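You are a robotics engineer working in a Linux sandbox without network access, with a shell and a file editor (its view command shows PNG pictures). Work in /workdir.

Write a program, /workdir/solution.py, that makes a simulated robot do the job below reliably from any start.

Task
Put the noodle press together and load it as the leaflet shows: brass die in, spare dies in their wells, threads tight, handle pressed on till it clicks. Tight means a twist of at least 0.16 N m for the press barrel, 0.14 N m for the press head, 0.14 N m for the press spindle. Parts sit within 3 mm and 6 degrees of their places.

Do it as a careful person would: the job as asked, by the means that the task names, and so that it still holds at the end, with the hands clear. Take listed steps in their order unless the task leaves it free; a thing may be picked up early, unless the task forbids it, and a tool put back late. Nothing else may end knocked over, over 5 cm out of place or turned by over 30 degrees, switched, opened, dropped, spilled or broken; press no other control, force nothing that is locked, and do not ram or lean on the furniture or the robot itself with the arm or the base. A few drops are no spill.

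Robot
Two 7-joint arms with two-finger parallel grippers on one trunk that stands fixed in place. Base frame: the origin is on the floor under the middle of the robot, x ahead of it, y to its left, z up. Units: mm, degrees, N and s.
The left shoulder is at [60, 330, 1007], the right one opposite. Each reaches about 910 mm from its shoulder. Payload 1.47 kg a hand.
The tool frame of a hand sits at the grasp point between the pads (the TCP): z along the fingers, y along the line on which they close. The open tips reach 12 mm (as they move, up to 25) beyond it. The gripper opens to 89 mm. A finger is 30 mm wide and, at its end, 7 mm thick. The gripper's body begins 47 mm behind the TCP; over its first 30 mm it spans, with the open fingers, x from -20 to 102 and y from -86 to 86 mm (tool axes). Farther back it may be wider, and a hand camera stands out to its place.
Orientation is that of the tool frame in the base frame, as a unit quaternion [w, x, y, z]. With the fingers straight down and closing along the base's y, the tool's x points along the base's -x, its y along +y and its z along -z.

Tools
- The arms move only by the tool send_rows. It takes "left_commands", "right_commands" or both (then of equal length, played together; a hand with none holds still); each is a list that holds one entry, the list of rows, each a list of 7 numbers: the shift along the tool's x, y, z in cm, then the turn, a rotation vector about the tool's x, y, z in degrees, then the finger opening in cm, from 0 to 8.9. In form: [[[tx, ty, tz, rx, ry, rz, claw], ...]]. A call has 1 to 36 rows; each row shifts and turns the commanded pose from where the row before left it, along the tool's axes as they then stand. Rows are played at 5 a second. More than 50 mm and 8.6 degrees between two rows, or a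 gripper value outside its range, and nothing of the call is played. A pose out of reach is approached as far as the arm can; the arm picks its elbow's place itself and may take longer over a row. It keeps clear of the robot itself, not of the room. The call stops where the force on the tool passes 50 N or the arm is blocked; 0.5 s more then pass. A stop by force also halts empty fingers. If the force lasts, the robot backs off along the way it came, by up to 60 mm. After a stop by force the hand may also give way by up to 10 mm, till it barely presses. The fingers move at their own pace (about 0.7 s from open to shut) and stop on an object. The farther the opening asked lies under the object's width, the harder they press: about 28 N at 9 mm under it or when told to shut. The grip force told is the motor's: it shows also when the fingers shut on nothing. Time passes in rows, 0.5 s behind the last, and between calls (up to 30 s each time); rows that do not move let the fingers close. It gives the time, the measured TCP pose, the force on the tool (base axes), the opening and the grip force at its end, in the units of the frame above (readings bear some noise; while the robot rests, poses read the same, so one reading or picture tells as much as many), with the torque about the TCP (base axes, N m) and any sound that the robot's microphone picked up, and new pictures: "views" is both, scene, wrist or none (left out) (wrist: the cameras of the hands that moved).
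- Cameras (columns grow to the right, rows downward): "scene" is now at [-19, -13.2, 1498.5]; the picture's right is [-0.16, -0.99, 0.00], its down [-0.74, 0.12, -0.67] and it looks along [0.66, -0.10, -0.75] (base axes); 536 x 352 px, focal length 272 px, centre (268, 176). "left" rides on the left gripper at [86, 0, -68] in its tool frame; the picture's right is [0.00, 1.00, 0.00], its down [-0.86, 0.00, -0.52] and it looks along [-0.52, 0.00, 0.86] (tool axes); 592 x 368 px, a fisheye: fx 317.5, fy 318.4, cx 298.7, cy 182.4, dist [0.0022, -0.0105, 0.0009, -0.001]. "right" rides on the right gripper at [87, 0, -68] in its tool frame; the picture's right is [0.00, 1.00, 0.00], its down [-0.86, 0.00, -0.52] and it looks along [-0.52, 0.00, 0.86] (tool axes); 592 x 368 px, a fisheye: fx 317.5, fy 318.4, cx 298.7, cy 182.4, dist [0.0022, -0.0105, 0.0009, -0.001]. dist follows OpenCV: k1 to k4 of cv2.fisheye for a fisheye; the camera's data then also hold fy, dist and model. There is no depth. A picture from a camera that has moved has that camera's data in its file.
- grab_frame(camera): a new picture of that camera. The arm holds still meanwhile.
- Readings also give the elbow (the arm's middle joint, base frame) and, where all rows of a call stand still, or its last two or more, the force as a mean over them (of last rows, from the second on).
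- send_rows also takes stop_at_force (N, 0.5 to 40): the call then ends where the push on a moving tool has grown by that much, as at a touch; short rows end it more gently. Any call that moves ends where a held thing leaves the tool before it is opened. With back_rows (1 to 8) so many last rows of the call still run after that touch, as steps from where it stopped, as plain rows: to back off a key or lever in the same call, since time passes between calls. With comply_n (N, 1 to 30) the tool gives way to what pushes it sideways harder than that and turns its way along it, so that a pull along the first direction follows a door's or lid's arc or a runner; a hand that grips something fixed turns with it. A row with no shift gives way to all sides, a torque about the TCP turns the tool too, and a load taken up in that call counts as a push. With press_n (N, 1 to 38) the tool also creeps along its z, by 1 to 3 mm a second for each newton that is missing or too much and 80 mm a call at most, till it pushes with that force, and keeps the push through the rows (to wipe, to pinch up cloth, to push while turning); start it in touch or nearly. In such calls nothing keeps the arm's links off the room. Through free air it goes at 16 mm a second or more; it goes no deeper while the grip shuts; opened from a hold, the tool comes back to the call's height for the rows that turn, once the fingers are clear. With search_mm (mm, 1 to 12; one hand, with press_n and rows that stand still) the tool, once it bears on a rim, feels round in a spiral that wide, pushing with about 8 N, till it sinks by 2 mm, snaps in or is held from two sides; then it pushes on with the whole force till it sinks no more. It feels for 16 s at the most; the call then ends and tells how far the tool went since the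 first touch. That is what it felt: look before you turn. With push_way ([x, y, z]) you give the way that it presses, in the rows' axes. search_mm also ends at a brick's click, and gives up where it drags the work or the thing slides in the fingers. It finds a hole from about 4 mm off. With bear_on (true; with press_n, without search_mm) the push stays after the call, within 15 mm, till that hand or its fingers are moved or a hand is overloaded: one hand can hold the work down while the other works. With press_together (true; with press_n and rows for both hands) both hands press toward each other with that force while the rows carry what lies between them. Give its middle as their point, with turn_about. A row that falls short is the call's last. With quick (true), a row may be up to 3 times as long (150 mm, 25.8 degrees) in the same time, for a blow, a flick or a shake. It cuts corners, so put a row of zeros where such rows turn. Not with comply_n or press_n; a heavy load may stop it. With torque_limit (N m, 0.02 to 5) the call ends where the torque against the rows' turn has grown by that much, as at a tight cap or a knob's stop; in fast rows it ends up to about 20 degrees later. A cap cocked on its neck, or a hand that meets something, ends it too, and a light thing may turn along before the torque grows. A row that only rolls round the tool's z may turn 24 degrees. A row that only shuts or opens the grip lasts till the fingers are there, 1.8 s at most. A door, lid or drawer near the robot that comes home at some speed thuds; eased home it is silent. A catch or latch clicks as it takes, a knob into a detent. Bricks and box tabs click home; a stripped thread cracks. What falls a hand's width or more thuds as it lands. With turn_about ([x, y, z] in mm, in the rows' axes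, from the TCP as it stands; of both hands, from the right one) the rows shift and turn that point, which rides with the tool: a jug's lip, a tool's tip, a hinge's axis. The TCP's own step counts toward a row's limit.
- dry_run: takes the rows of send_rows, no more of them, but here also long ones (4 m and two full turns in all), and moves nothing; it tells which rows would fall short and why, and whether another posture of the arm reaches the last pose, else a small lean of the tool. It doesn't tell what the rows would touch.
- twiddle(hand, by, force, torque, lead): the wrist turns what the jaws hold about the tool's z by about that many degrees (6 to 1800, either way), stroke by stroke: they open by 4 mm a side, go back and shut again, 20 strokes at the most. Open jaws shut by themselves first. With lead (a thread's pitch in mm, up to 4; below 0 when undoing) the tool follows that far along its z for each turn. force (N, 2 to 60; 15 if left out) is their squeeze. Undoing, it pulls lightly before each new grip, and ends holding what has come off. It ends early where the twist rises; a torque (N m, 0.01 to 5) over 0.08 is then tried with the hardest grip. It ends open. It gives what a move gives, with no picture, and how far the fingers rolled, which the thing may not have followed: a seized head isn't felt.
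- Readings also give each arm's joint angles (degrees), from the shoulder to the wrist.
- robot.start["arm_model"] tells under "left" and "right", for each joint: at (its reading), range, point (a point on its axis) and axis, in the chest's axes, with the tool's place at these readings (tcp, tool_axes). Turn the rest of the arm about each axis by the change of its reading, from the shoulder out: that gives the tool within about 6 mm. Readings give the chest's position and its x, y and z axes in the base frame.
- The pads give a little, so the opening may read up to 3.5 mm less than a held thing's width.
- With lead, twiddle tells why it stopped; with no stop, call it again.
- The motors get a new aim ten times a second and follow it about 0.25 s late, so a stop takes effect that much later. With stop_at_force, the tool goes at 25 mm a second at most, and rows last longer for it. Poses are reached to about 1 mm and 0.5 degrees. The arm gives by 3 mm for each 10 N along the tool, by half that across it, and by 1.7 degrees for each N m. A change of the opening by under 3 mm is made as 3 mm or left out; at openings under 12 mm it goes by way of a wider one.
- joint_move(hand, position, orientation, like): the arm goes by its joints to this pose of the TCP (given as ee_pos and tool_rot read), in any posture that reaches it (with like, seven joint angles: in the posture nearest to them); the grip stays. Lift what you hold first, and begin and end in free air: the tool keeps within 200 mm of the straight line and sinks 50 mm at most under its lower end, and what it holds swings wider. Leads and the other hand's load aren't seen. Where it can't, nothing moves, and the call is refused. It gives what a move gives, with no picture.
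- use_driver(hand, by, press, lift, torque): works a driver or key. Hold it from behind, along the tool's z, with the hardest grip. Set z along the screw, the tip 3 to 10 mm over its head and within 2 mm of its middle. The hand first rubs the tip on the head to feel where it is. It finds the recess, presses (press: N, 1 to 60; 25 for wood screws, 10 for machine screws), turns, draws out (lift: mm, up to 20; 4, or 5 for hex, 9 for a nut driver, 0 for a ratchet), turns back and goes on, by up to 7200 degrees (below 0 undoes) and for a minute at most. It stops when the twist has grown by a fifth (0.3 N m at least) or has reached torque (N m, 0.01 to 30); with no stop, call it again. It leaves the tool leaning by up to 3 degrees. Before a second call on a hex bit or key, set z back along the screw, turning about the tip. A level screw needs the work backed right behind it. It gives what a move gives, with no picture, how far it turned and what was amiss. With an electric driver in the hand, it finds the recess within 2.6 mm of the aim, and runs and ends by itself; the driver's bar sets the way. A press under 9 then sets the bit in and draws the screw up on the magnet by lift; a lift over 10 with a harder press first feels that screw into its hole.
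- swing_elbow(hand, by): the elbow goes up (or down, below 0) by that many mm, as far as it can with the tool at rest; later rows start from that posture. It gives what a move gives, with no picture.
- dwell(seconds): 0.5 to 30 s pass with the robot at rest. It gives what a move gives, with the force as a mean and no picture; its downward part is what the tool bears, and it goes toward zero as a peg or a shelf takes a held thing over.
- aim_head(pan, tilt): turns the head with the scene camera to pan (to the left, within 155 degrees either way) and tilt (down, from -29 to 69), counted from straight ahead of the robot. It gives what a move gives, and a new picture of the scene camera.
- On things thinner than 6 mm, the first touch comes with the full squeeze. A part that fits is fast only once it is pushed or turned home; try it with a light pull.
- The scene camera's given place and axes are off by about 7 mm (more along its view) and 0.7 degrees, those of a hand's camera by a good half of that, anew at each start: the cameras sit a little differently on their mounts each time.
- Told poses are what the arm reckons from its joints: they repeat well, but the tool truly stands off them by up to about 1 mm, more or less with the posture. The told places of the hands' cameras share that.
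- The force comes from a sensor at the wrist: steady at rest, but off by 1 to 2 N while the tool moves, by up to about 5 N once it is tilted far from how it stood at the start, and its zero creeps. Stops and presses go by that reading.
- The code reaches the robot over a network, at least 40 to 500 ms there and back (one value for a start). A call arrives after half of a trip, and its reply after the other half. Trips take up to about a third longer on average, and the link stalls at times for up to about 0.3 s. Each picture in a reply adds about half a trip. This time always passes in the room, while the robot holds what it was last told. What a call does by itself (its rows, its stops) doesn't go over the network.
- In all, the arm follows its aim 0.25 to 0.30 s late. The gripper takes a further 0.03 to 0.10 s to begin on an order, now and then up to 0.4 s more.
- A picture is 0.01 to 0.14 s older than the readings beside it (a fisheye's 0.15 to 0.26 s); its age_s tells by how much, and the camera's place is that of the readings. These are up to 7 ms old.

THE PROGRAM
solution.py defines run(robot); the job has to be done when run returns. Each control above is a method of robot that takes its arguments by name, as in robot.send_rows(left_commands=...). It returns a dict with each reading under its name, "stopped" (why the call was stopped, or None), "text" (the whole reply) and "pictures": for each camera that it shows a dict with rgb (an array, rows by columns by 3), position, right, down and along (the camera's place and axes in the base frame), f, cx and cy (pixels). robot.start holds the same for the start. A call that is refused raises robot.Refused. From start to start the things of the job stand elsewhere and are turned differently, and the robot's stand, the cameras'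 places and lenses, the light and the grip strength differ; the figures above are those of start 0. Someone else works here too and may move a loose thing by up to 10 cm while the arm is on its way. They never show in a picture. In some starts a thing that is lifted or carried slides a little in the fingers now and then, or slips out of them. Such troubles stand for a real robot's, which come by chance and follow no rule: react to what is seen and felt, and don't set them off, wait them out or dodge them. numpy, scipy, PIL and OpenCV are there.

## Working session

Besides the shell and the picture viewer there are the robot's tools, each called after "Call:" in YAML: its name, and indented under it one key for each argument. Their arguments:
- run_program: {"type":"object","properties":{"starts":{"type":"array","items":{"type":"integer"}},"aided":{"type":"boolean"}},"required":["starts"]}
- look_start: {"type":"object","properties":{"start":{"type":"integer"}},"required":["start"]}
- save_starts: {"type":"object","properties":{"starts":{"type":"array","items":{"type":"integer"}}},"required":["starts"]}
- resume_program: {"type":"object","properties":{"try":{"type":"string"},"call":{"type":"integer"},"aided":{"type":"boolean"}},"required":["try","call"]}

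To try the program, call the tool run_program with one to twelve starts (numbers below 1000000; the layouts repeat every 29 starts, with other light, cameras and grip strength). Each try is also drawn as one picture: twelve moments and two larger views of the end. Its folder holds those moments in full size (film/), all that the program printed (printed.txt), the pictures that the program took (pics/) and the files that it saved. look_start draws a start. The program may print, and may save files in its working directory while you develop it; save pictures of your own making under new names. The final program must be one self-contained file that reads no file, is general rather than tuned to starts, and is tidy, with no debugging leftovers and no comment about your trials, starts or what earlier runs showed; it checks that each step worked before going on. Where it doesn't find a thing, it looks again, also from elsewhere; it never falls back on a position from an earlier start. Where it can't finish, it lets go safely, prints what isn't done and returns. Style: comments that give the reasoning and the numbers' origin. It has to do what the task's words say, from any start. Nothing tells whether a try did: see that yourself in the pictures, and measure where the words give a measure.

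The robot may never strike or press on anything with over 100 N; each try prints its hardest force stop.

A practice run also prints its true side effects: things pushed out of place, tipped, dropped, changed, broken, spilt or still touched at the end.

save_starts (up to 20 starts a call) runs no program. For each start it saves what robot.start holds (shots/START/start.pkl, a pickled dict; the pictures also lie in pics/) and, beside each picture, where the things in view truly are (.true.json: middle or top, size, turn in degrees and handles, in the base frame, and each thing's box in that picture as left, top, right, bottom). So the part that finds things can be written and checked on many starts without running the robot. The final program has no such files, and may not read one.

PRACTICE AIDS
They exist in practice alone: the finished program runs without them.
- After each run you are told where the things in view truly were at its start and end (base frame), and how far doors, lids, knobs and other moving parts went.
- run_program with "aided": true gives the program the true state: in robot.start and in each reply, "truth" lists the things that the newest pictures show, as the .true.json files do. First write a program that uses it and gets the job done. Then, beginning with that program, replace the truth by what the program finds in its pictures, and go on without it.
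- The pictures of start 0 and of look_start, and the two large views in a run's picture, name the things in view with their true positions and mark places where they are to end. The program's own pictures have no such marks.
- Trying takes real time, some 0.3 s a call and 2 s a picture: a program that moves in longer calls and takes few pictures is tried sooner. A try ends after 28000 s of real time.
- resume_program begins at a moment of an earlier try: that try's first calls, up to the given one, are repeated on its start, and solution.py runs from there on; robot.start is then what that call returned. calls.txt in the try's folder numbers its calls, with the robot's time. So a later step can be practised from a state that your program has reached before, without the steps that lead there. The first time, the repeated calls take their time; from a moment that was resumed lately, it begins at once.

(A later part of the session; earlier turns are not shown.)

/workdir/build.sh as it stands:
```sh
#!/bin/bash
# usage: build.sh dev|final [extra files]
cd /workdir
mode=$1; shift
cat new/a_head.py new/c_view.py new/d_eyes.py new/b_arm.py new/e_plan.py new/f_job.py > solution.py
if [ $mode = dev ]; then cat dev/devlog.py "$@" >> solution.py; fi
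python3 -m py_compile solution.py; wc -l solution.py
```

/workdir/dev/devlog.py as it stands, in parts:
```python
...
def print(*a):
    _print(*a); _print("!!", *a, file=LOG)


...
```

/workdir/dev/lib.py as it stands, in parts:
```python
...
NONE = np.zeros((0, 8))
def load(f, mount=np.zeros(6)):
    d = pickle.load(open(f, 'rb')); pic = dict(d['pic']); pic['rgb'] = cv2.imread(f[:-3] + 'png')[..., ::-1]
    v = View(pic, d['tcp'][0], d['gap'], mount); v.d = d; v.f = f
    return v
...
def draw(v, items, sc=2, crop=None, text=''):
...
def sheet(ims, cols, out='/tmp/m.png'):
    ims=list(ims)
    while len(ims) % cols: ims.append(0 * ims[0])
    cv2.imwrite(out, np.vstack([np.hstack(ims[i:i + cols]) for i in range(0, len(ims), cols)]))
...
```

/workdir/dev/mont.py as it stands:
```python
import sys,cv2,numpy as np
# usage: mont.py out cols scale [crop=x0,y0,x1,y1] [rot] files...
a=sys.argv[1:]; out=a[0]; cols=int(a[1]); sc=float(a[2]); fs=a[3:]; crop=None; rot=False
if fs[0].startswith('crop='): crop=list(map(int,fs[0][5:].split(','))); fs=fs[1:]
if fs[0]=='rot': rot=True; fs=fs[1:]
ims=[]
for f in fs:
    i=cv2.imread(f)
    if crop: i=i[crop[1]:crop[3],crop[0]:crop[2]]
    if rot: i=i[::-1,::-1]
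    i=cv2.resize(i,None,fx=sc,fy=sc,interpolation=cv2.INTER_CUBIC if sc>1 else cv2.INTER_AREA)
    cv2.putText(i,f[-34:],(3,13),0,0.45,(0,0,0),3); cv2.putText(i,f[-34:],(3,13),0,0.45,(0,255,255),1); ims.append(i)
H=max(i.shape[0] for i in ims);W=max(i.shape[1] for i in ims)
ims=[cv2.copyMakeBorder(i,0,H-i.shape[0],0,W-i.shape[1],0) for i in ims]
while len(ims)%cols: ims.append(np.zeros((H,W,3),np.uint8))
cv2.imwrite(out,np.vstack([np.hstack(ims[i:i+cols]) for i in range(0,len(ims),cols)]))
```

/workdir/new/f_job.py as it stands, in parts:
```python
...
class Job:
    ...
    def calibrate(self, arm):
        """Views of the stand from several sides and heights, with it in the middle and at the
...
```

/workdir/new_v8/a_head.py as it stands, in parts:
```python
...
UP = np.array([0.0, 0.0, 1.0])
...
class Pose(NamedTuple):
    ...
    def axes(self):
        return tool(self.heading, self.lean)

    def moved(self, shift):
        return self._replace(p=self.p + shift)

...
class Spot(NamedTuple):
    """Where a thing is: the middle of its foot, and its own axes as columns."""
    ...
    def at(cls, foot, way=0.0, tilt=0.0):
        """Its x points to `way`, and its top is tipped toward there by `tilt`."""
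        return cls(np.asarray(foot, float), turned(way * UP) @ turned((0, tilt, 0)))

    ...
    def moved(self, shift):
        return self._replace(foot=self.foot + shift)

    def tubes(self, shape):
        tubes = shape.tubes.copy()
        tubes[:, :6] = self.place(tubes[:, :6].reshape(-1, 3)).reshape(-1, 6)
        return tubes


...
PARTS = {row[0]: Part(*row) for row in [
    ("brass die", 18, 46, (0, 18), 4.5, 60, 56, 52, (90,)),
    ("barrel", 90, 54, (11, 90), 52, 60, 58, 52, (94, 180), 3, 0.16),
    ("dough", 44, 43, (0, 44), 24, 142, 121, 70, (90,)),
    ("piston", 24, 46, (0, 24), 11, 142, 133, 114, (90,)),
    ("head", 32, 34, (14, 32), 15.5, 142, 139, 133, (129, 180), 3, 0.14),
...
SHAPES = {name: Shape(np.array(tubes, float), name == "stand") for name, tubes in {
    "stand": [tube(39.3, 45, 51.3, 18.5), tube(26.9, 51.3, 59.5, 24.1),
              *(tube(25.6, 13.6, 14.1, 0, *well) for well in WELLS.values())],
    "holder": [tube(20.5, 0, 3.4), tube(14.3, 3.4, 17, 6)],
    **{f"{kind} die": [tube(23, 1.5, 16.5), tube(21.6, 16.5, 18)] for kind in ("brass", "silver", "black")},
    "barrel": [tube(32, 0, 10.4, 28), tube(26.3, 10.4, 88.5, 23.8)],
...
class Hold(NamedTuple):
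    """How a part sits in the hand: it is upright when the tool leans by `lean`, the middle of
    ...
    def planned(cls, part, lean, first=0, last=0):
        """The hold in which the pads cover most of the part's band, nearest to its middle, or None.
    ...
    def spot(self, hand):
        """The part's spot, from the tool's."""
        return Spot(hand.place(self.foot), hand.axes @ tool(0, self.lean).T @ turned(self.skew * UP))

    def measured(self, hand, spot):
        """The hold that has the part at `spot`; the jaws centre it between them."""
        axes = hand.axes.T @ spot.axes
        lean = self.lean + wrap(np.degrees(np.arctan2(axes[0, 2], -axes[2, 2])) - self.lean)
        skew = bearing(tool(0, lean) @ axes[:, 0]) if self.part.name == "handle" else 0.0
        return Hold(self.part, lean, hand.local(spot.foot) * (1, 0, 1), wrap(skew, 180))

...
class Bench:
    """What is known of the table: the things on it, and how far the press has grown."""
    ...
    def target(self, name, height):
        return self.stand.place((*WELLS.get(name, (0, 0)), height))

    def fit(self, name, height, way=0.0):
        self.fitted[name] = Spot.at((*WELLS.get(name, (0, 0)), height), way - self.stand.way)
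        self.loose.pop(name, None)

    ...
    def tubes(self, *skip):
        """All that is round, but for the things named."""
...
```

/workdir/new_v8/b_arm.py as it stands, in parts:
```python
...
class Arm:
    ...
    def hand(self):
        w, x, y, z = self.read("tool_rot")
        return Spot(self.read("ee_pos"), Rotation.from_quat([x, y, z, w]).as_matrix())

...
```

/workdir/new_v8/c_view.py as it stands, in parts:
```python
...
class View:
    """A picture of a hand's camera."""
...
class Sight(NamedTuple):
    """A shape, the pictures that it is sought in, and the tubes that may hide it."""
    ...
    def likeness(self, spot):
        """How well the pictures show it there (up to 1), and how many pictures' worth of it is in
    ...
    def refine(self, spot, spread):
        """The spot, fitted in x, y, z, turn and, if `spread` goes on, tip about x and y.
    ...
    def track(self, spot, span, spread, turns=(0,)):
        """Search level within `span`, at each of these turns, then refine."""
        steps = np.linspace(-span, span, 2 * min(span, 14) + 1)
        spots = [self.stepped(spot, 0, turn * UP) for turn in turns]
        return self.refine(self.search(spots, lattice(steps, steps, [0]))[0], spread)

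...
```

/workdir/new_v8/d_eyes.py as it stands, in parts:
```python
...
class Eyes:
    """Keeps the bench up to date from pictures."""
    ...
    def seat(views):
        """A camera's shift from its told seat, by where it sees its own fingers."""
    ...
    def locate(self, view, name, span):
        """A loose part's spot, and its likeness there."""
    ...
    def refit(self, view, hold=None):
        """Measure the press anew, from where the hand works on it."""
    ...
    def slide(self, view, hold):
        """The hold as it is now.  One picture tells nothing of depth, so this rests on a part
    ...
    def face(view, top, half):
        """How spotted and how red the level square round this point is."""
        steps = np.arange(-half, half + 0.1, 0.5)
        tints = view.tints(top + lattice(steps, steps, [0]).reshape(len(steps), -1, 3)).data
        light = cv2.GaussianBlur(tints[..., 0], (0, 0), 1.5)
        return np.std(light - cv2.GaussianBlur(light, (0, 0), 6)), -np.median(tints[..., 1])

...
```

```bash
cd /workdir/dev; export OMP_NUM_THREADS=1; cat > t35.py <<'E'
from lib import *
import json
def fv(f,gap,mount=np.zeros(6)):
    d=json.load(open(f+'.json')); d={k:np.array(v) if isinstance(v,list) else v for k,v in d.items()}; d['rgb']=cv2.imread(f+'.png')[...,::-1]
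    told=np.column_stack([d[k] for k in('right','down','along')]); ax=told@View.AXES.T
    v=View(d,d['position']-ax@View.SEAT,gap,mount); v.f='x'*14+f[-12:]+'.pkl'; return v
P='/workdir/runs/078_start216/pics/'
m=Eyes.seat([fv(P+f'{n}_left',60.3) for n in('016','018','021','023')]); print(m)
b=Bench(); b.stand=Spot.at((724,-62,735),3); e=Eyes(b)
vs=[fv(P+f'{n}_left',60.3,m) for n in('045','047','050','052','054','057')]
m,st=e.calibrate(vs,m); print(m,st.foot)
v0,v1=fv(P+'222_left',32,m),fv(P+'225_left',32,m)
b.loose['head']=Spot.at((713,100,st.foot[2]))
sp,lk=e.locate(v0,'head',4); print(sp.foot,lk)
lean=np.degrees(np.arctan2(v0.hand.axes[2,0],-v0.hand.axes[2,2]))
h=Hold.planned(PARTS['head'],lean).measured(v0.hand,sp); print(lean,h.foot)
s=Sight(SHAPES['head'],[v1],NONE); spot=h.spot(v1.hand)
for dz in range(3,-17,-1): print(dz,round(s.likeness(spot.moved(dz*UP))[0],2),end=' | ')
h2=e.slide(v1,h); print(h2.foot-h.foot)
f=s.refine(spot,(3,3,5,0,5,5)); print(f.foot-spot.foot,f.tilt,s.likeness(f))
sheet([draw(v0,[('head',sp)],3,600),draw(v1,[('head',spot)],3,600),draw(v1,[('head',h2.spot(v1.hand))],3,600)],3)
E
python3 t35.py
```

```text
[ 1.97  1.51 -4.86  0.    0.    0.  ]
[ 1.53  2.16 -5.09  0.23  0.42  0.56] [725.02 -62.11 735.35]
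[713.75  99.51 735.35] 0.6722007
28.15473252528302 [-19.64  -0.    39.29]
3 0.44 | 2 0.46 | 1 0.48 | 0 0.5 | -1 0.51 | -2 0.52 | -3 0.53 | -4 0.52 | -5 0.52 | -6 0.51 | -7 0.5 | -8 0.47 | -9 0.45 | -10 0.44 | -11 0.42 | -12 0.41 | -13 0.37 | -14 0.33 | -15 0.3 | -16 0.29 | [0. 0. 0.]
[ 0.73 -0.23 -6.71] 4.67081019482511 (np.float32(0.6036968), 0.7798165137614679)
```

View /tmp/m.png

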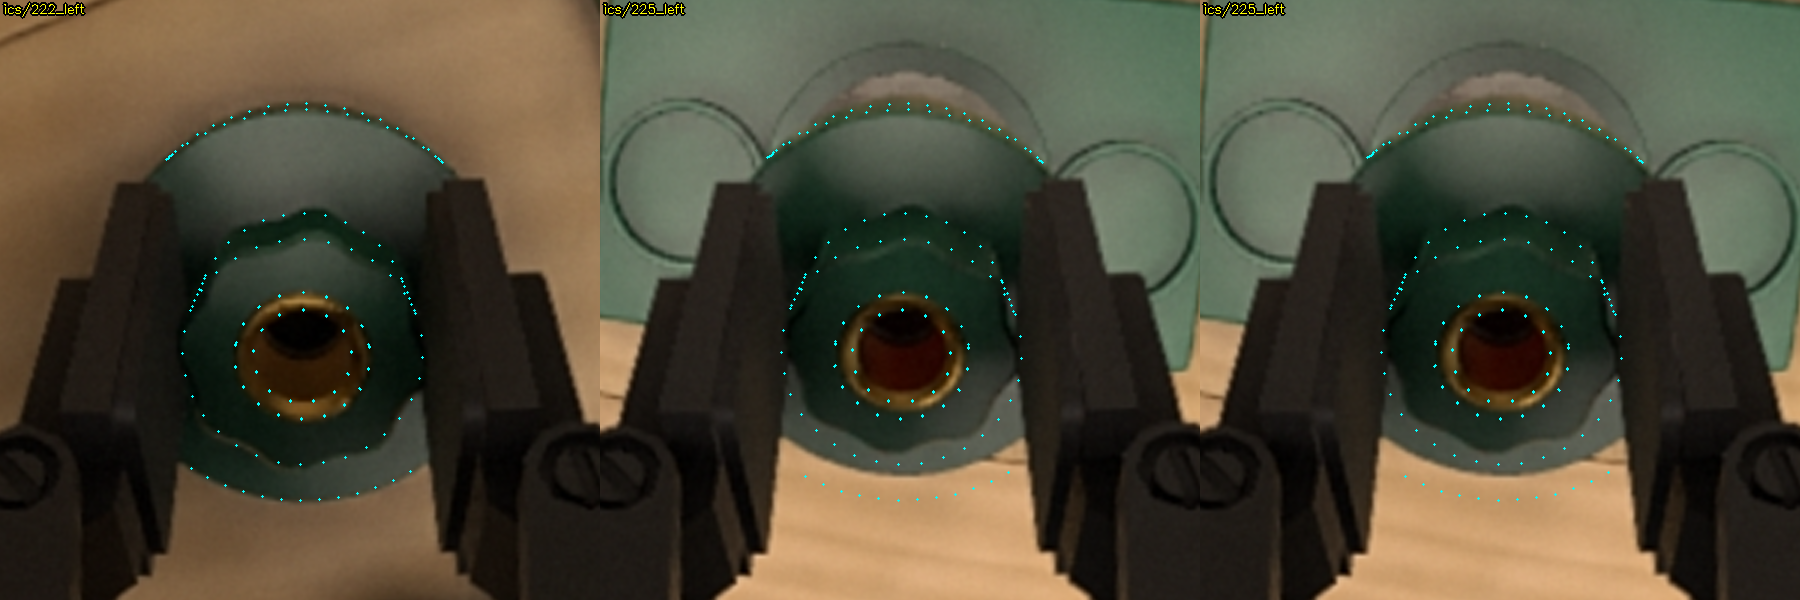

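```bash
cd /workdir && ./build.sh final; awk 'length>120' solution.py; diff solution.py final_v8.py; cp -r new new_v9; cp solution.py final_v9.py
```

```text
1853 solution.py
1362c1362
<     TRIES = 20      # for each step; a fallen part can take several of them to get back on its feet
---
>     TRIES = 12      # for each step; a fallen part can take several of them to get back on its feet
1393,1394c1393
<         # A load is spared the way round by the parking place, unless the arm has lost its reach.
<         if self.busy is not arm or (arm.wound() if arm.hold is None else arm.flipped()):
---
>         if self.busy is not arm or arm.flipped():
1476a1476,1477
>         if self.busy.wound():
>             self.park()
```

Call:
run_program:
  starts: [228,229,230,231,232,233]
  aided: false

```text
start 228: the program ran to its end; ended at 1211 s after 536 calls; force stops 0; side effects: none; picture: runs/083_start228/film.png
truly, at the start (base frame, mm): noodle press stand middle [711.0, -49.0, 765.0], turned -93.0 degrees; brass die middle [552.0, -11.0, 744.0], turned -87.0 degrees; dough roll middle [689.0, -251.0, 757.0], turned -85.0 degrees; press piston middle [531.0, -358.0, 747.0], turned -113.0 degrees; silver die middle [692.0, -330.0, 744.0], turned -78.0 degrees; black die middle [565.0, 88.0, 744.0], turned -90.0 degrees; press barrel middle [704.0, 286.0, 780.0], turned -116.0 degrees; press head middle [787.0, 134.0, 751.0], turned -68.0 degrees; press spindle middle [765.0, -365.0, 773.0], turned -90.0 degrees; press handle middle [858.0, -142.0, 745.0], turned -82.0 degrees
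truly, at the end (base frame, mm): noodle press stand middle [711.0, -49.0, 765.0], turned -93.0 degrees; silver die middle [696.0, -118.0, 757.0], turned -61.0 degrees; black die middle [703.0, 22.0, 757.0], turned -93.0 degrees; press barrel middle [711.0, -49.0, 833.0], turned -105.0 degrees; press head middle [711.0, -49.0, 885.0], turned -56.0 degrees; press spindle middle [711.0, -49.0, 911.0], turned -70.0 degrees; press handle middle [711.0, -49.0, 947.0], turned -166.0 degrees
Trouble: the press is no longer where it was.
The press is assembled and loaded.

start 229: the program ran to its end; ended at 3118 s after 1608 calls; force stops 0; side effects: none; picture: runs/083_start229/film.png
truly, at the start (base frame, mm): noodle press stand middle [745.0, -44.0, 765.0], turned -84.0 degrees; brass die middle [541.0, 38.0, 744.0], turned -126.0 degrees; dough roll middle [625.0, -112.0, 757.0], turned -101.0 degrees; press piston middle [592.0, -412.0, 747.0], turned -97.0 degrees; silver die middle [550.0, -249.0, 744.0], turned -52.0 degrees; black die middle [543.0, 125.0, 744.0], turned -106.0 degrees; press barrel middle [702.0, 243.0, 780.0], turned -98.0 degrees; press head middle [679.0, 119.0, 751.0], turned -79.0 degrees; press spindle middle [765.0, -365.0, 773.0], turned -90.0 degrees; press handle middle [767.0, -253.0, 745.0], turned -69.0 degrees
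truly, at the end (base frame, mm): noodle press stand middle [745.0, -44.0, 765.0], turned -84.0 degrees; silver die middle [740.0, -114.0, 757.0], turned 133.0 degrees; black die middle [727.0, 24.0, 757.0], turned -110.0 degrees; press barrel middle [745.0, -44.0, 833.0], turned -66.0 degrees; press head middle [745.0, -44.0, 885.0], turned -37.0 degrees; press spindle middle [745.0, -44.0, 911.0], turned -94.0 degrees; press handle middle [745.0, -44.0, 947.0], turned 82.0 degrees
Trouble: the handle is no longer where it was.
Trouble: the handle does not find the spindle's square.
Trouble: the silver die is not in its place.
Trouble: the silver die is not in its place.
Trouble: the silver die is not in its place.
Trouble: the silver die is not in its place.
Trouble: the silver die is not in its place.
Trouble: the silver die is not in its place.
Trouble: the silver die is not in its place.
Trouble: the silver die is not in its place.
Trouble: the silver die is not in its place.
Trouble: the silver die is not in its place.
The press is assembled and loaded.

start 230: the program ran to its end; ended at 955 s after 456 calls; force stops 0; side effects: none; picture: runs/083_start230/film.png
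truly, at the start (base frame, mm): noodle press stand middle [692.0, -51.0, 765.0], turned -70.0 degrees; brass die middle [542.0, 7.0, 744.0], turned -79.0 degrees; dough roll middle [711.0, -256.0, 757.0], turned -89.0 degrees; press piston middle [622.0, -285.0, 747.0], turned -96.0 degrees; silver die middle [545.0, -261.0, 744.0], turned -70.0 degrees; black die middle [555.0, 83.0, 744.0], turned -72.0 degrees; press barrel middle [712.0, 281.0, 780.0], turned -119.0 degrees; press head middle [842.0, 108.0, 751.0], turned -120.0 degrees; press spindle middle [765.0, -365.0, 773.0], turned -90.0 degrees; press handle middle [851.0, -211.0, 745.0], turned -104.0 degrees
truly, at the end (base frame, mm): noodle press stand middle [692.0, -51.0, 765.0], turned -71.0 degrees; silver die middle [703.0, -121.0, 757.0], turned -60.0 degrees; black die middle [657.0, 10.0, 757.0], turned -71.0 degrees; press barrel middle [692.0, -51.0, 833.0], turned -100.0 degrees; press head middle [692.0, -51.0, 885.0], turned -66.0 degrees; press spindle middle [692.0, -51.0, 911.0], turned -89.0 degrees; press handle middle [692.0, -51.0, 947.0], turned 175.0 degrees
The press is assembled and loaded.

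start 231: the program ran to its end; ended at 872 s after 466 calls; force stops 0; side effects: none; picture: runs/083_start231/film.png
truly, at the start (base frame, mm): noodle press stand middle [702.0, -49.0, 765.0], turned -90.0 degrees; brass die middle [566.0, 112.0, 744.0], turned -63.0 degrees; dough roll middle [579.0, -161.0, 757.0], turned -95.0 degrees; press piston middle [575.0, -368.0, 747.0], turned -81.0 degrees; silver die middle [706.0, -340.0, 744.0], turned -113.0 degrees; black die middle [609.0, 210.0, 744.0], turned -95.0 degrees; press barrel middle [727.0, 285.0, 780.0], turned -75.0 degrees; press head middle [834.0, 99.0, 751.0], turned -116.0 degrees; press spindle middle [765.0, -365.0, 773.0], turned -90.0 degrees; press handle middle [839.0, -226.0, 745.0], turned -89.0 degrees
truly, at the end (base frame, mm): noodle press stand middle [701.0, -49.0, 765.0], turned -90.0 degrees; silver die middle [689.0, -119.0, 757.0], turned -143.0 degrees; black die middle [690.0, 21.0, 757.0], turned -106.0 degrees; press barrel middle [701.0, -49.0, 833.0], turned -58.0 degrees; press head middle [701.0, -49.0, 885.0], turned -68.0 degrees; press spindle middle [701.0, -49.0, 911.0], turned -87.0 degrees; press handle middle [701.0, -49.0, 947.0], turned 177.0 degrees
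The press is assembled and loaded.

start 232: the program ran to its end; ended at 900 s after 494 calls; force stops 0; side effects: none; picture: runs/083_start232/film.png
truly, at the start (base frame, mm): noodle press stand middle [725.0, -60.0, 765.0], turned -88.0 degrees; brass die middle [622.0, 111.0, 744.0], turned -110.0 degrees; dough roll middle [583.0, -119.0, 757.0], turned -107.0 degrees; press piston middle [604.0, -409.0, 747.0], turned -78.0 degrees; silver die middle [548.0, -282.0, 744.0], turned -118.0 degrees; black die middle [706.0, 161.0, 744.0], turned -52.0 degrees; press barrel middle [748.0, 262.0, 780.0], turned -84.0 degrees; press head middle [834.0, 158.0, 751.0], turned -66.0 degrees; press spindle middle [765.0, -365.0, 773.0], turned -90.0 degrees; press handle middle [696.0, -242.0, 745.0], turned -103.0 degrees
truly, at the end (base frame, mm): noodle press stand middle [725.0, -60.0, 765.0], turned -88.0 degrees; silver die middle [716.0, -131.0, 757.0], turned -107.0 degrees; black die middle [709.0, 9.0, 757.0], turned -61.0 degrees; press barrel middle [725.0, -60.0, 833.0], turned -59.0 degrees; press head middle [725.0, -60.0, 885.0], turned -39.0 degrees; press spindle middle [725.0, -60.0, 911.0], turned -84.0 degrees; press handle middle [725.0, -60.0, 947.0], turned -180.0 degrees
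The press is assembled and loaded.

start 233: the program ran to its end; ended at 827 s after 438 calls; force stops 0; side effects: none; picture: runs/083_start233/film.png
truly, at the start (base frame, mm): noodle press stand middle [688.0, -41.0, 765.0], turned -82.0 degrees; brass die middle [604.0, 120.0, 744.0], turned -111.0 degrees; dough roll middle [525.0, -131.0, 757.0], turned -84.0 degrees; press piston middle [562.0, -334.0, 747.0], turned -106.0 degrees; silver die middle [661.0, -283.0, 744.0], turned -95.0 degrees; black die middle [602.0, 209.0, 744.0], turned -116.0 degrees; press barrel middle [885.0, 219.0, 780.0], turned -95.0 degrees; press head middle [723.0, 154.0, 751.0], turned -121.0 degrees; press spindle middle [765.0, -365.0, 773.0], turned -90.0 degrees; press handle middle [737.0, -276.0, 745.0], turned -105.0 degrees; leaflet middle [935.0, -144.0, 868.0], turned -94.0 degrees
truly, at the end (base frame, mm): noodle press stand middle [688.0, -41.0, 765.0], turned -82.0 degrees; silver die middle [686.0, -113.0, 757.0], turned -77.0 degrees; black die middle [666.0, 27.0, 757.0], turned -128.0 degrees; press barrel middle [688.0, -41.0, 833.0], turned -49.0 degrees; press head middle [688.0, -41.0, 885.0], turned -84.0 degrees; press spindle middle [688.0, -41.0, 911.0], turned -72.0 degrees; press handle middle [688.0, -41.0, 947.0], turned -167.0 degrees
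The press is assembled and loaded.
```

```bash
cd /workdir; cmp solution.py final_v9.py && echo same; cd runs/083_start229; grep -E 'grab' calls.txt | awk '{printf "%s:%s ", $1,$2}'; echo; ls pics | grep png | sed 's/.png//' | sort -n | tr '\n' ' '
```

```text
same
4:9.8 6:11.7 8:13.6 10:15.4 13:19.0 15:20.9 17:22.8 19:24.7 22:45.0 24:48.1 26:51.0 28:53.3 30:55.4 32:58.3 35:68.4 37:71.5 39:74.4 41:76.7 43:78.8 45:81.9 47:85.8 49:88.1 54:93.8 57:98.6 65:108.7 67:112.0 69:114.4 73:119.9 76:125.5 87:143.9 137:243.3 139:245.6 147:257.1 155:269.8 157:273.7 159:276.1 165:282.7 168:290.5 176:301.4 179:308.9 181:311.1 185:315.7 188:320.9 200:340.3 248:434.3 250:436.6 254:442.1 257:449.3 268:469.3 414:744.0 416:746.2 420:753.4 424:762.4 426:764.3 428:766.2 431:769.5 433:771.4 435:773.3 438:779.9 445:823.2 447:825.7 449:828.2 451:836.5 453:838.7 459:845.2 462:852.2 752:1236.9 756:1246.0 758:1247.9 760:1249.8 763:1253.5 765:1255.4 768:1261.8 771:1269.6 774:1306.9 776:1309.4 778:1311.7 780:1320.9 782:1323.1 786:1327.8 789:1335.5 833:1402.2 835:1407.7 837:1410.1 843:1416.7 846:1421.5 854:1435.4 857:1443.2 859:1448.1 861:1450.4 865:1455.1 868:1460.1 876:1473.9 880:1479.9 884:1488.2 886:1490.1 888:1492.0 891:1495.5 893:1497.4 895:1499.3 898:1506.7 901:1540.3 905:1553.9 907:1560.1 911:1574.3 914:1588.9 916:1591.4 922:1597.9 929:1611.0 931:1613.6 933:1615.9 935:1623.3 937:1628.2 939:1630.5 944:1636.2 947:1640.6 953:1652.3 957:1658.2 960:1663.6 962:1665.5 964:1667.4 967:1670.7 969:1672.6 971:1674.5 973:1676.5 976:1707.8 979:1718.3 981:1724.3 984:1734.6 987:1748.9 989:1751.4 995:1757.9 1002:1770.7 1004:1773.2 1006:1775.5 1010:1791.0 1012:1795.9 1014:1798.3 1018:1802.9 1021:1807.3 1028:1820.1 1032:1826.1 1034:1828.0 1036:1829.9 1038:1831.8 1041:1835.5 1043:1837.4 1046:1843.8 1048:1845.7 1052:1878.7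 1055:1889.2 1057:1895.3 1060:1906.4 1062:1908.8 1065:1934.0 1067:1936.2 1071:1940.5 1078:1954.3 1080:1956.9 1082:1959.0 1084:1966.3 1086:1970.9 1088:1973.3 1094:1979.8 1097:1984.2 1103:1996.3 1107:2002.3 1111:2012.1 1113:2014.1 1115:2016.0 1118:2019.5 1120:2021.4 1123:2027.2 1125:2029.1 1127:2057.1 1129:2061.0 1132:2070.8 1134:2073.3 1136:2075.4 1138:2096.9 1140:2098.6 1146:2104.9 1153:2118.5 1155:2121.1 1157:2123.6 1159:2131.4 1161:2136.1 1163:2138.4 1169:2144.9 1172:2149.4 1180:2163.2 1184:2169.2 1188:2176.9 1190:2178.8 1192:2180.7 1195:2184.0 1197:2185.9 1199:2187.8 1202:2194.4 1205:2225.5 1209:2238.0 1211:2244.0 1215:2258.9 1217:2261.2 1220:2285.2 1222:2287.0 1228:2293.2 1235:2306.8 1237:2309.3 1239:2311.6 1241:2318.9 1243:2323.6 1245:2325.9 1249:2330.6 1252:2335.0 1276:2370.2 1280:2376.2 1282:2378.1 1284:2380.0 1286:2381.9 1289:2385.6 1291:2387.5 1293:2389.4 1297:2401.3 1300:2433.5 1303:2444.0 1305:2450.1 1309:2469.3 1311:2471.3 1317:2477.9 1324:2490.8 1326:2493.3 1328:2495.8 1331:2507.5 1334:2514.8 1336:2517.2 1342:2523.7 1345:2528.0 1353:2541.9 1357:2547.9 1361:2557.5 1363:2559.5 1365:2561.4 1368:2564.9 1370:2566.8 1372:2568.7 1374:2570.6 1377:2600.7 1380:2611.2 1382:2617.0 1385:2627.3 1388:2649.9 1390:2652.3 1395:2657.7 1402:2671.4 1404:2674.0 1406:2676.1 1408:2683.3 1410:2688.0 1412:2690.4 1418:2696.8 1421:2701.2 1429:2714.9 1433:2720.9 1436:2726.2 1438:2728.1 1440:2730.0 1443:2733.3 1445:2735.2 1447:2737.1 1449:2739.0 1451:2763.0 1454:2773.4 1457:2783.0 1460:2789.8 1462:2792.1 1464:2812.2 1466:2814.8 1472:2821.4 1479:2835.2 1481:2837.7 1483:2840.2 1487:2855.1 1489:2860.0 1491:2862.3 1495:2867.0 1498:2871.4 1506:2885.2 1510:2891.2 1512:2893.2 1514:2895.0 1516:2896.9 1519:2900.7 1521:2902.5 1523:2904.4 1525:2906.3 1527:2930.4 1530:2940.9 1533:2950.4 1535:2952.9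 1537:2955.0 1539:2975.6 1541:2977.9 1545:2982.4 1552:2996.0 1554:2998.5 1558:3008.4 1560:3015.5 1562:3020.2 1564:3022.5 1569:3028.0 1572:3032.3 1580:3046.3 1584:3052.3 1586:3054.2 1588:3056.1 1590:3058.0 1593:3061.5 1595:3063.4 1597:3065.3 1599:3067.2 1602:3098.5 1605:3109.0 1607:3113.1 
000_left 000_right 000_scene 005_right 008_right 010_right 012_right 016_left 018_left 021_left 023_left 027_right 030_right 032_right 035_right 037_right 040_right 044_left 046_left 049_left 051_left 053_left 056_left 058_left 061_left 067_left 070_left 080_left 083_left 085_left 090_left 094_left 107_left 166_right 168_right 177_right 186_right 188_right 190_right 197_right 200_right 209_right 212_left 214_left 219_left 222_left 235_left 288_right 290_right 294_right 297_right 309_right 464_right 466_right 470_right 474_right 476_right 478_right 481_left 483_left 485_left 488_left 496_right 498_right 500_right 502_right 504_right 510_right 514_right 811_right 815_right 817_right 819_right 822_left 824_left 827_left 830_left 834_right 836_right 838_right 840_right 842_right 846_right 849_right 894_left 896_left 898_left 904_left 907_left 915_left 918_right 921_right 923_right 927_right 930_right 938_right 942_right 946_right 948_right 950_right 953_left 955_left 957_left 960_left 964_left 968_left 970_left 974_left 977_right 979_right 985_right 992_right 994_right 997_right 999_right 1001_right 1003_right 1008_right 1011_right 1017_right 1021_right 1024_right 1026_right 1028_right 1031_left 1033_left 1035_left 1037_left 1041_left 1044_left 1046_left 1049_left 1052_right 1054_right 1060_right 1067_right 1069_right 1071_right 1075_right 1078_right 1080_right 1084_right 1087_right 1094_right 1098_right 1100_right 1102_right 1104_right 1107_left 1109_left 1112_left 1114_left 1118_left 1122_left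 1124_left 1127_left 1129_left 1132_right 1134_right 1138_right 1145_right 1147_right 1149_right 1151_right 1153_right 1155_right 1161_right 1164_right 1171_right 1175_right 1179_right 1181_right 1183_right 1186_left 1188_left 1191_left 1193_left 1195_left 1197_left 1200_right 1202_right 1204_right 1207_right 1209_right 1215_right 1222_right 1224_right 1226_right 1228_right 1230_right 1232_right 1238_right 1241_right 1249_right 1253_right 1257_right 1259_right 1261_right 1264_left 1266_left 1268_left 1271_left 1275_left 1279_left 1281_left 1285_left 1287_left 1290_right 1292_right 1298_right 1305_right 1307_right 1309_right 1311_right 1313_right 1315_right 1319_right 1322_right 1347_right 1351_right 1353_right 1355_right 1357_right 1360_left 1362_left 1364_left 1368_left 1371_left 1374_left 1376_left 1381_right 1383_right 1389_right 1396_right 1398_right 1400_right 1403_right 1406_right 1408_right 1414_right 1417_right 1425_right 1429_right 1433_right 1435_right 1437_right 1440_left 1442_left 1444_left 1446_left 1450_left 1453_left 1455_left 1458_left 1461_right 1463_right 1468_right 1475_right 1477_right 1479_right 1481_right 1483_right 1485_right 1491_right 1494_right 1502_right 1506_right 1509_right 1511_right 1513_right 1517_left 1519_left 1521_left 1523_left 1525_left 1528_left 1531_right 1534_right 1536_right 1538_right 1540_right 1546_right 1553_right 1555_right 1557_right 1561_right 1563_right 1565_right 1569_right 1572_right 1581_right 1585_right 1587_right 1589_right 1591_right 1594_left 1596_left 1598_left 1600_left 1602_left 1605_left 1608_right 1610_right 1612_right 1614_right 1616_right 1620_right 1627_right 1629_right 1633_right 1635_right 1637_right 1639_right 1644_right 1648_right 1656_right 1660_right 1662_right 1664_right 1666_right 1669_left 1671_left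 1673_left 1675_left 1678_left 1681_left 1683_left 
```

View /workdir/runs/083_start229/film.png

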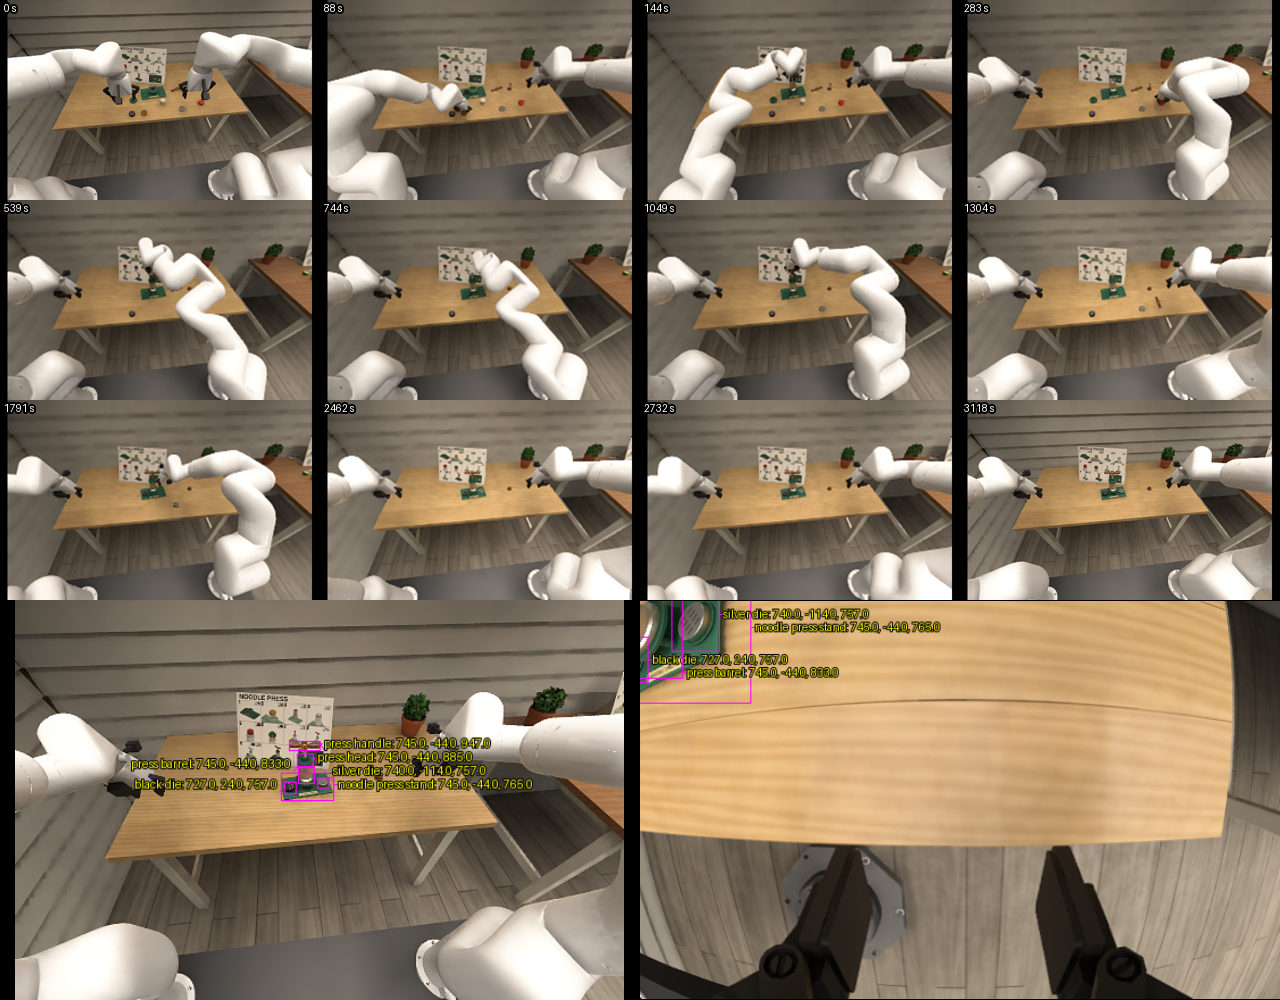

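```bash
cd /workdir/runs/083_start229/pics; python3 /workdir/dev/mont.py /tmp/m.png 3 1.0 918_right.png 942_right.png 964_left.png 968_left.png 970_left.png 1021_right.png 1098_right.png 1660_right.png 1683_left.png
```

```text
(no output)
```

View /tmp/m.png

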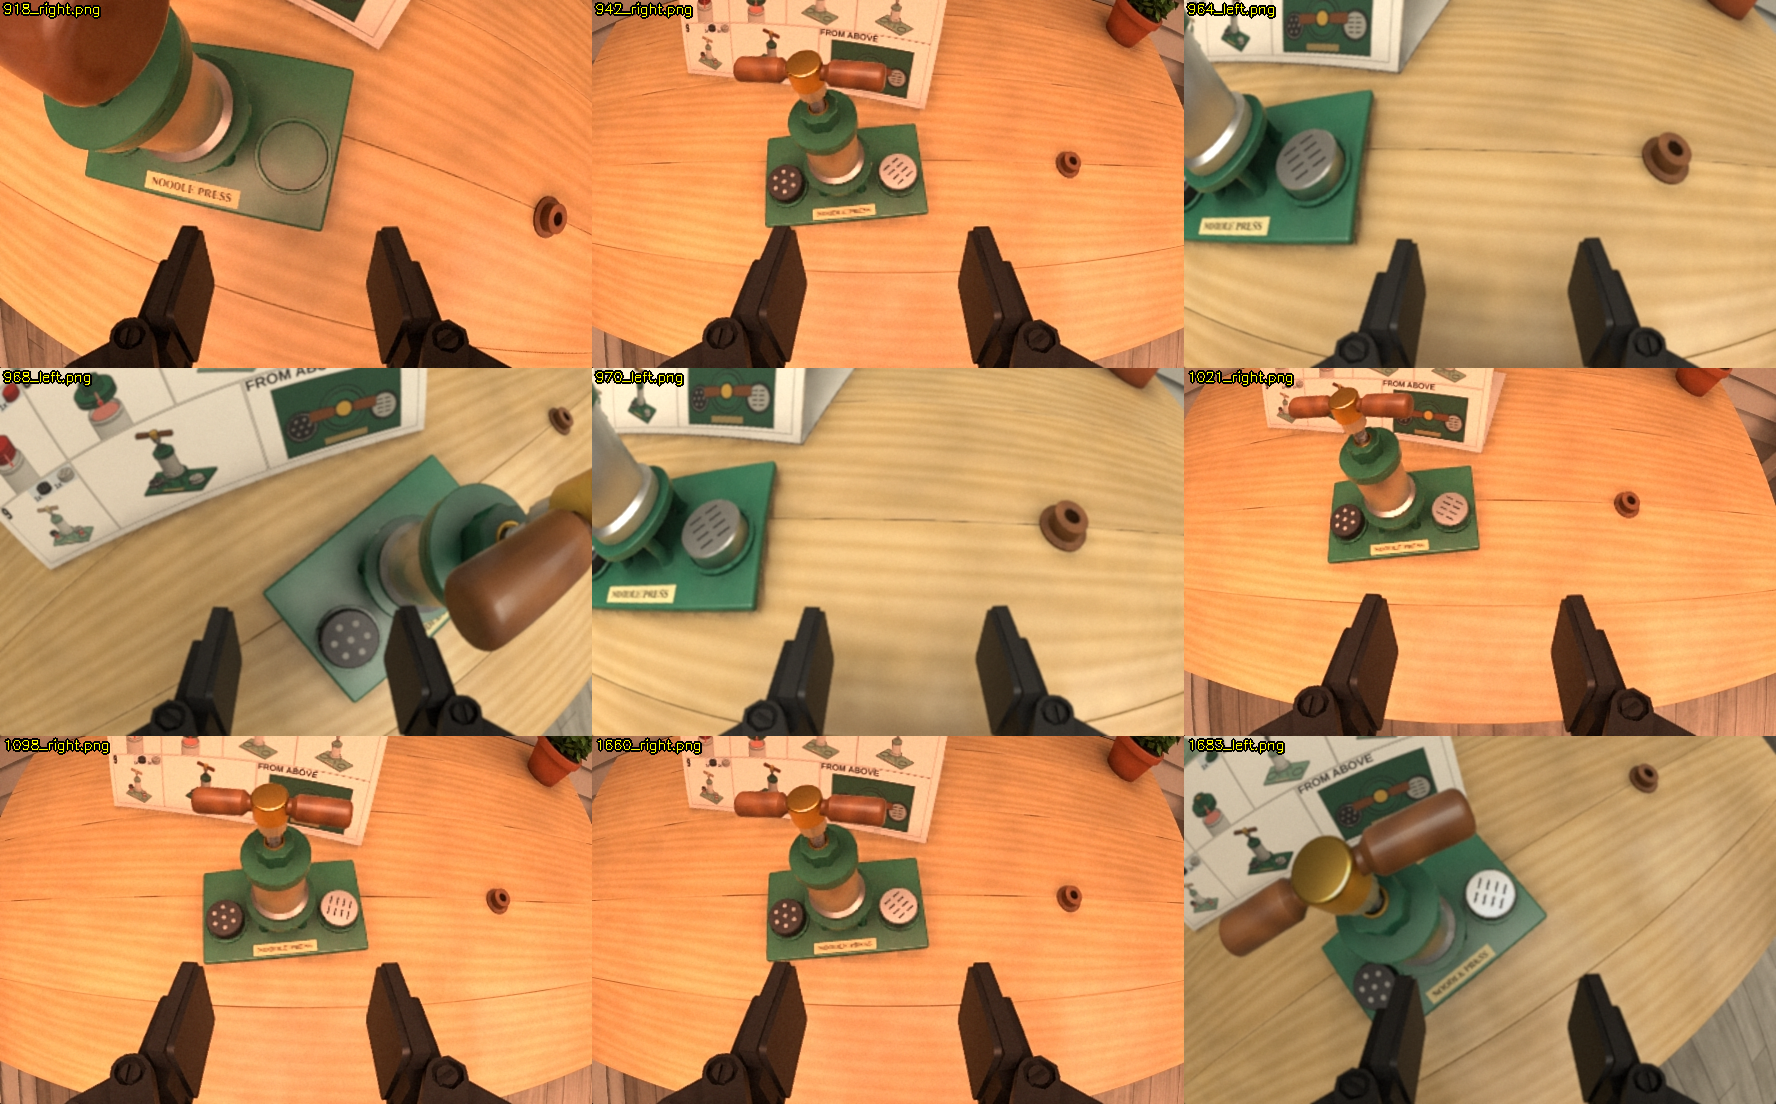

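```bash
cd /workdir/dev; export OMP_NUM_THREADS=1 OPENBLAS_NUM_THREADS=1; cat > t36.py <<'E'
from lib import *
import json
def fv(f,gap,mount=np.zeros(6)):
    d=json.load(open(f+'.json')); d={k:np.array(v) if isinstance(v,list) else v for k,v in d.items()}; d['rgb']=cv2.imread(f+'.png')[...,::-1]
    told=np.column_stack([d[k] for k in('right','down','along')]); ax=told@View.AXES.T
    v=View(d,d['position']-ax@View.SEAT,gap,mount); v.f='x'*14+f[-12:]+'.pkl'; return v
P='/workdir/runs/083_start229/pics/'
M={}
for side,sv,cv in (('right',('005','008','010','012'),('027','030','032','035','037','040')),('left',('016','018','021','023'),('044','046','049','051','053','056'))):
    m=Eyes.seat([fv(P+f'{n}_{side}',60.3) for n in sv])
    b=Bench(); b.stand=Spot.at((745,-44,735),6); e=Eyes(b)
    M[side],st=e.calibrate([fv(P+f'{n}_{side}',60.3,m) for n in cv],m); print(side,M[side],st.foot)
def cases():
  for f in '938_right 974_left 1017_right 1049_left 1094_right 1171_right 1249_right 1347_right 1425_right 1502_right 1581_right 1656_right 1683_left 918_right'.split():
    v=fv(P+f,60.3,M[f.split('_')[1]]); b=Bench(); b.stand=Spot.at((745,-44,735),6)
    for n in PARTS:
        if n!='silver die': b.fit(n,PARTS[n].home,82*(n=='handle'))
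    yield f,v,b
if __name__=='__main__':
  ims=[]
  for f,v,b in cases():
    e=Eyes(b)
    try: e.refit(v)
    except Trouble as t: print(f,t); continue
    name='silver die'; spot=Spot.at(b.target(name,13)); s=Sight(SHAPES[name],[v],b.tubes(name)); found=s.track(spot,6,(2,2,0,0))
    print(f,'lk',round(float(s.likeness(found)[0]),2),'spotted,red',np.round(e.face(v,found.foot+18*UP,13),3),'off',found.foot-spot.foot,'wood',v.wood)
    ims.append(draw(v,[(name,found)],2,300))
  sheet(ims,5)
E
python3 t36.py
```

```text
right [ 2.71  0.73  6.61 -0.14  0.42  0.17] [744.16 -43.94 735.15]
left [-4.49 -5.12  3.15 -0.6  -0.5   0.18] [744.72 -45.53 736.36]
938_right lk 0.82 spotted,red [ 0.16 -0.38] off [-0.01  0.47  0.  ] wood [219. 130.  73.]
974_left lk 0.0 spotted,red [ 0.09 -0.44] off [-6. -6.  0.] wood [172.5 138.   91. ]
1017_right lk 0.82 spotted,red [ 0.15 -0.45] off [0.19 0.78 0.  ] wood [226. 135.  76.]
1049_left lk 0.0 spotted,red [ 0.08 -0.34] off [-6. -6.  0.] wood [195. 156. 104.]
1094_right lk 0.83 spotted,red [ 0.16 -0.45] off [0.17 0.97 0.  ] wood [227. 136.  76.]
1171_right lk 0.82 spotted,red [ 0.17 -0.4 ] off [-0.04 -0.03  0.  ] wood [228. 136.  76.]
1249_right lk 0.82 spotted,red [ 0.18 -0.41] off [0.14 0.82 0.  ] wood [218. 130.  73.]
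1347_right lk 0.83 spotted,red [ 0.17 -0.46] off [0.12 0.92 0.  ] wood [234. 140.  79.]
1425_right lk 0.82 spotted,red [ 0.17 -0.42] off [-1.    0.58  0.  ] wood [231. 137.  77.]
1502_right lk 0.83 spotted,red [ 0.17 -0.39] off [-0.04  1.1   0.  ] wood [212. 126.  71.]
1581_right lk 0.81 spotted,red [ 0.15 -0.46] off [-0.08 -0.18  0.  ] wood [229. 137.  77.]
1656_right lk 0.81 spotted,red [ 0.16 -0.43] off [-0.5   0.68  0.  ] wood [233. 138.  78.]
1683_left lk 0.82 spotted,red [ 0.1  -0.19] off [-0.94  0.97  0.  ] wood [184. 148.  99.]
918_right lk 0.68 spotted,red [ 0.01 -0.36] off [-1.11 -0.75  0.  ] wood [225. 134.  77.]
```

Call:
run_program:
  starts: [234,235,236,237]
  aided: false

```text
start 234: the program ran to its end; ended at 1086 s after 497 calls; force stops 0; side effects: none; picture: runs/084_start234/film.png
truly, at the start (base frame, mm): noodle press stand middle [692.0, -53.0, 765.0], turned -83.0 degrees; brass die middle [666.0, 118.0, 744.0], turned -74.0 degrees; dough roll middle [527.0, -101.0, 757.0], turned -109.0 degrees; press piston middle [670.0, -399.0, 747.0], turned -117.0 degrees; silver die middle [603.0, -268.0, 744.0], turned -91.0 degrees; black die middle [650.0, 194.0, 744.0], turned -103.0 degrees; press barrel middle [781.0, 245.0, 780.0], turned -114.0 degrees; press head middle [761.0, 123.0, 751.0], turned -94.0 degrees; press spindle middle [765.0, -365.0, 773.0], turned -90.0 degrees; press handle middle [690.0, -250.0, 745.0], turned -95.0 degrees
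truly, at the end (base frame, mm): noodle press stand middle [692.0, -53.0, 765.0], turned -83.0 degrees; silver die middle [688.0, -125.0, 757.0], turned -83.0 degrees; black die middle [672.0, 15.0, 757.0], turned -116.0 degrees; press barrel middle [692.0, -53.0, 833.0], turned -81.0 degrees; press head middle [692.0, -53.0, 885.0], turned -62.0 degrees; press spindle middle [692.0, -53.0, 911.0], turned -73.0 degrees; press handle middle [692.0, -53.0, 947.0], turned -169.0 degrees
Trouble: the barrel is not in the left hand.
The press is assembled and loaded.

start 235: the program ran to its end; ended at 1026 s after 498 calls; force stops 0; side effects: none; picture: runs/084_start235/film.png
truly, at the start (base frame, mm): noodle press stand middle [692.0, -50.0, 765.0], turned -95.0 degrees; brass die middle [558.0, -23.0, 744.0], turned -116.0 degrees; dough roll middle [618.0, -224.0, 757.0], turned -86.0 degrees; press piston middle [565.0, -372.0, 747.0], turned -110.0 degrees; silver die middle [617.0, -293.0, 744.0], turned -93.0 degrees; black die middle [593.0, 134.0, 744.0], turned -66.0 degrees; press barrel middle [709.0, 243.0, 780.0], turned -62.0 degrees; press head middle [827.0, 137.0, 751.0], turned -78.0 degrees; press spindle middle [765.0, -365.0, 773.0], turned -90.0 degrees; press handle middle [699.0, -264.0, 745.0], turned -86.0 degrees
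truly, at the end (base frame, mm): noodle press stand middle [692.0, -50.0, 765.0], turned -95.0 degrees; silver die middle [675.0, -119.0, 757.0], turned 45.0 degrees; black die middle [687.0, 22.0, 757.0], turned -72.0 degrees; press barrel middle [692.0, -50.0, 833.0], turned -35.0 degrees; press head middle [692.0, -50.0, 885.0], turned -46.0 degrees; press spindle middle [692.0, -50.0, 911.0], turned -57.0 degrees; press handle middle [692.0, -50.0, 947.0], turned -153.0 degrees
Trouble: the silver die is not in the right hand.
The press is assembled and loaded.

start 236: the program ran to its end; ended at 890 s after 477 calls; force stops 0; side effects: none; picture: runs/084_start236/film.png
truly, at the start (base frame, mm): noodle press stand middle [691.0, -54.0, 765.0], turned -85.0 degrees; brass die middle [562.0, 94.0, 744.0], turned -124.0 degrees; dough roll middle [574.0, -161.0, 757.0], turned -119.0 degrees; press piston middle [541.0, -337.0, 747.0], turned -80.0 degrees; silver die middle [610.0, -237.0, 744.0], turned -74.0 degrees; black die middle [661.0, 233.0, 744.0], turned -72.0 degrees; press barrel middle [765.0, 239.0, 780.0], turned -97.0 degrees; press head middle [727.0, 151.0, 751.0], turned -83.0 degrees; press spindle middle [765.0, -365.0, 773.0], turned -90.0 degrees; press handle middle [745.0, -278.0, 745.0], turned -74.0 degrees
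truly, at the end (base frame, mm): noodle press stand middle [691.0, -54.0, 765.0], turned -85.0 degrees; silver die middle [685.0, -125.0, 757.0], turned -69.0 degrees; black die middle [674.0, 15.0, 757.0], turned -87.0 degrees; press barrel middle [691.0, -54.0, 833.0], turned -73.0 degrees; press head middle [691.0, -54.0, 885.0], turned -55.0 degrees; press spindle middle [691.0, -54.0, 911.0], turned -77.0 degrees; press handle middle [691.0, -54.0, 947.0], turned 7.0 degrees
The press is assembled and loaded.

start 237: the program ran to its end; ended at 1463 s after 720 calls; force stops 0; side effects: none; picture: runs/084_start237/film.png
truly, at the start (base frame, mm): noodle press stand middle [722.0, -51.0, 765.0], turned -81.0 degrees; brass die middle [535.0, 28.0, 744.0], turned -96.0 degrees; dough roll middle [585.0, -188.0, 757.0], turned -99.0 degrees; press piston middle [664.0, -419.0, 747.0], turned -87.0 degrees; silver die middle [555.0, -259.0, 744.0], turned -65.0 degrees; black die middle [547.0, 170.0, 744.0], turned -90.0 degrees; press barrel middle [831.0, 278.0, 780.0], turned -65.0 degrees; press head middle [751.0, 161.0, 751.0], turned -74.0 degrees; press spindle middle [765.0, -365.0, 773.0], turned -90.0 degrees; press handle middle [697.0, -266.0, 745.0], turned -96.0 degrees
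truly, at the end (base frame, mm): noodle press stand middle [722.0, -51.0, 765.0], turned -81.0 degrees; silver die middle [721.0, -122.0, 757.0], turned -72.0 degrees; black die middle [699.0, 15.0, 757.0], turned -101.0 degrees; press barrel middle [722.0, -51.0, 833.0], turned -49.0 degrees; press head middle [722.0, -51.0, 885.0], turned 28.0 degrees; press handle middle [722.0, -51.0, 947.0], turned 174.0 degrees
Trouble: the brass die is not in the left hand.
Trouble: the head is not in the left hand.
Trouble: the head is not in the left hand.
Trouble: the handle is not in the right hand.
Trouble: the silver die is not in the right hand.
The press is assembled and loaded.
```

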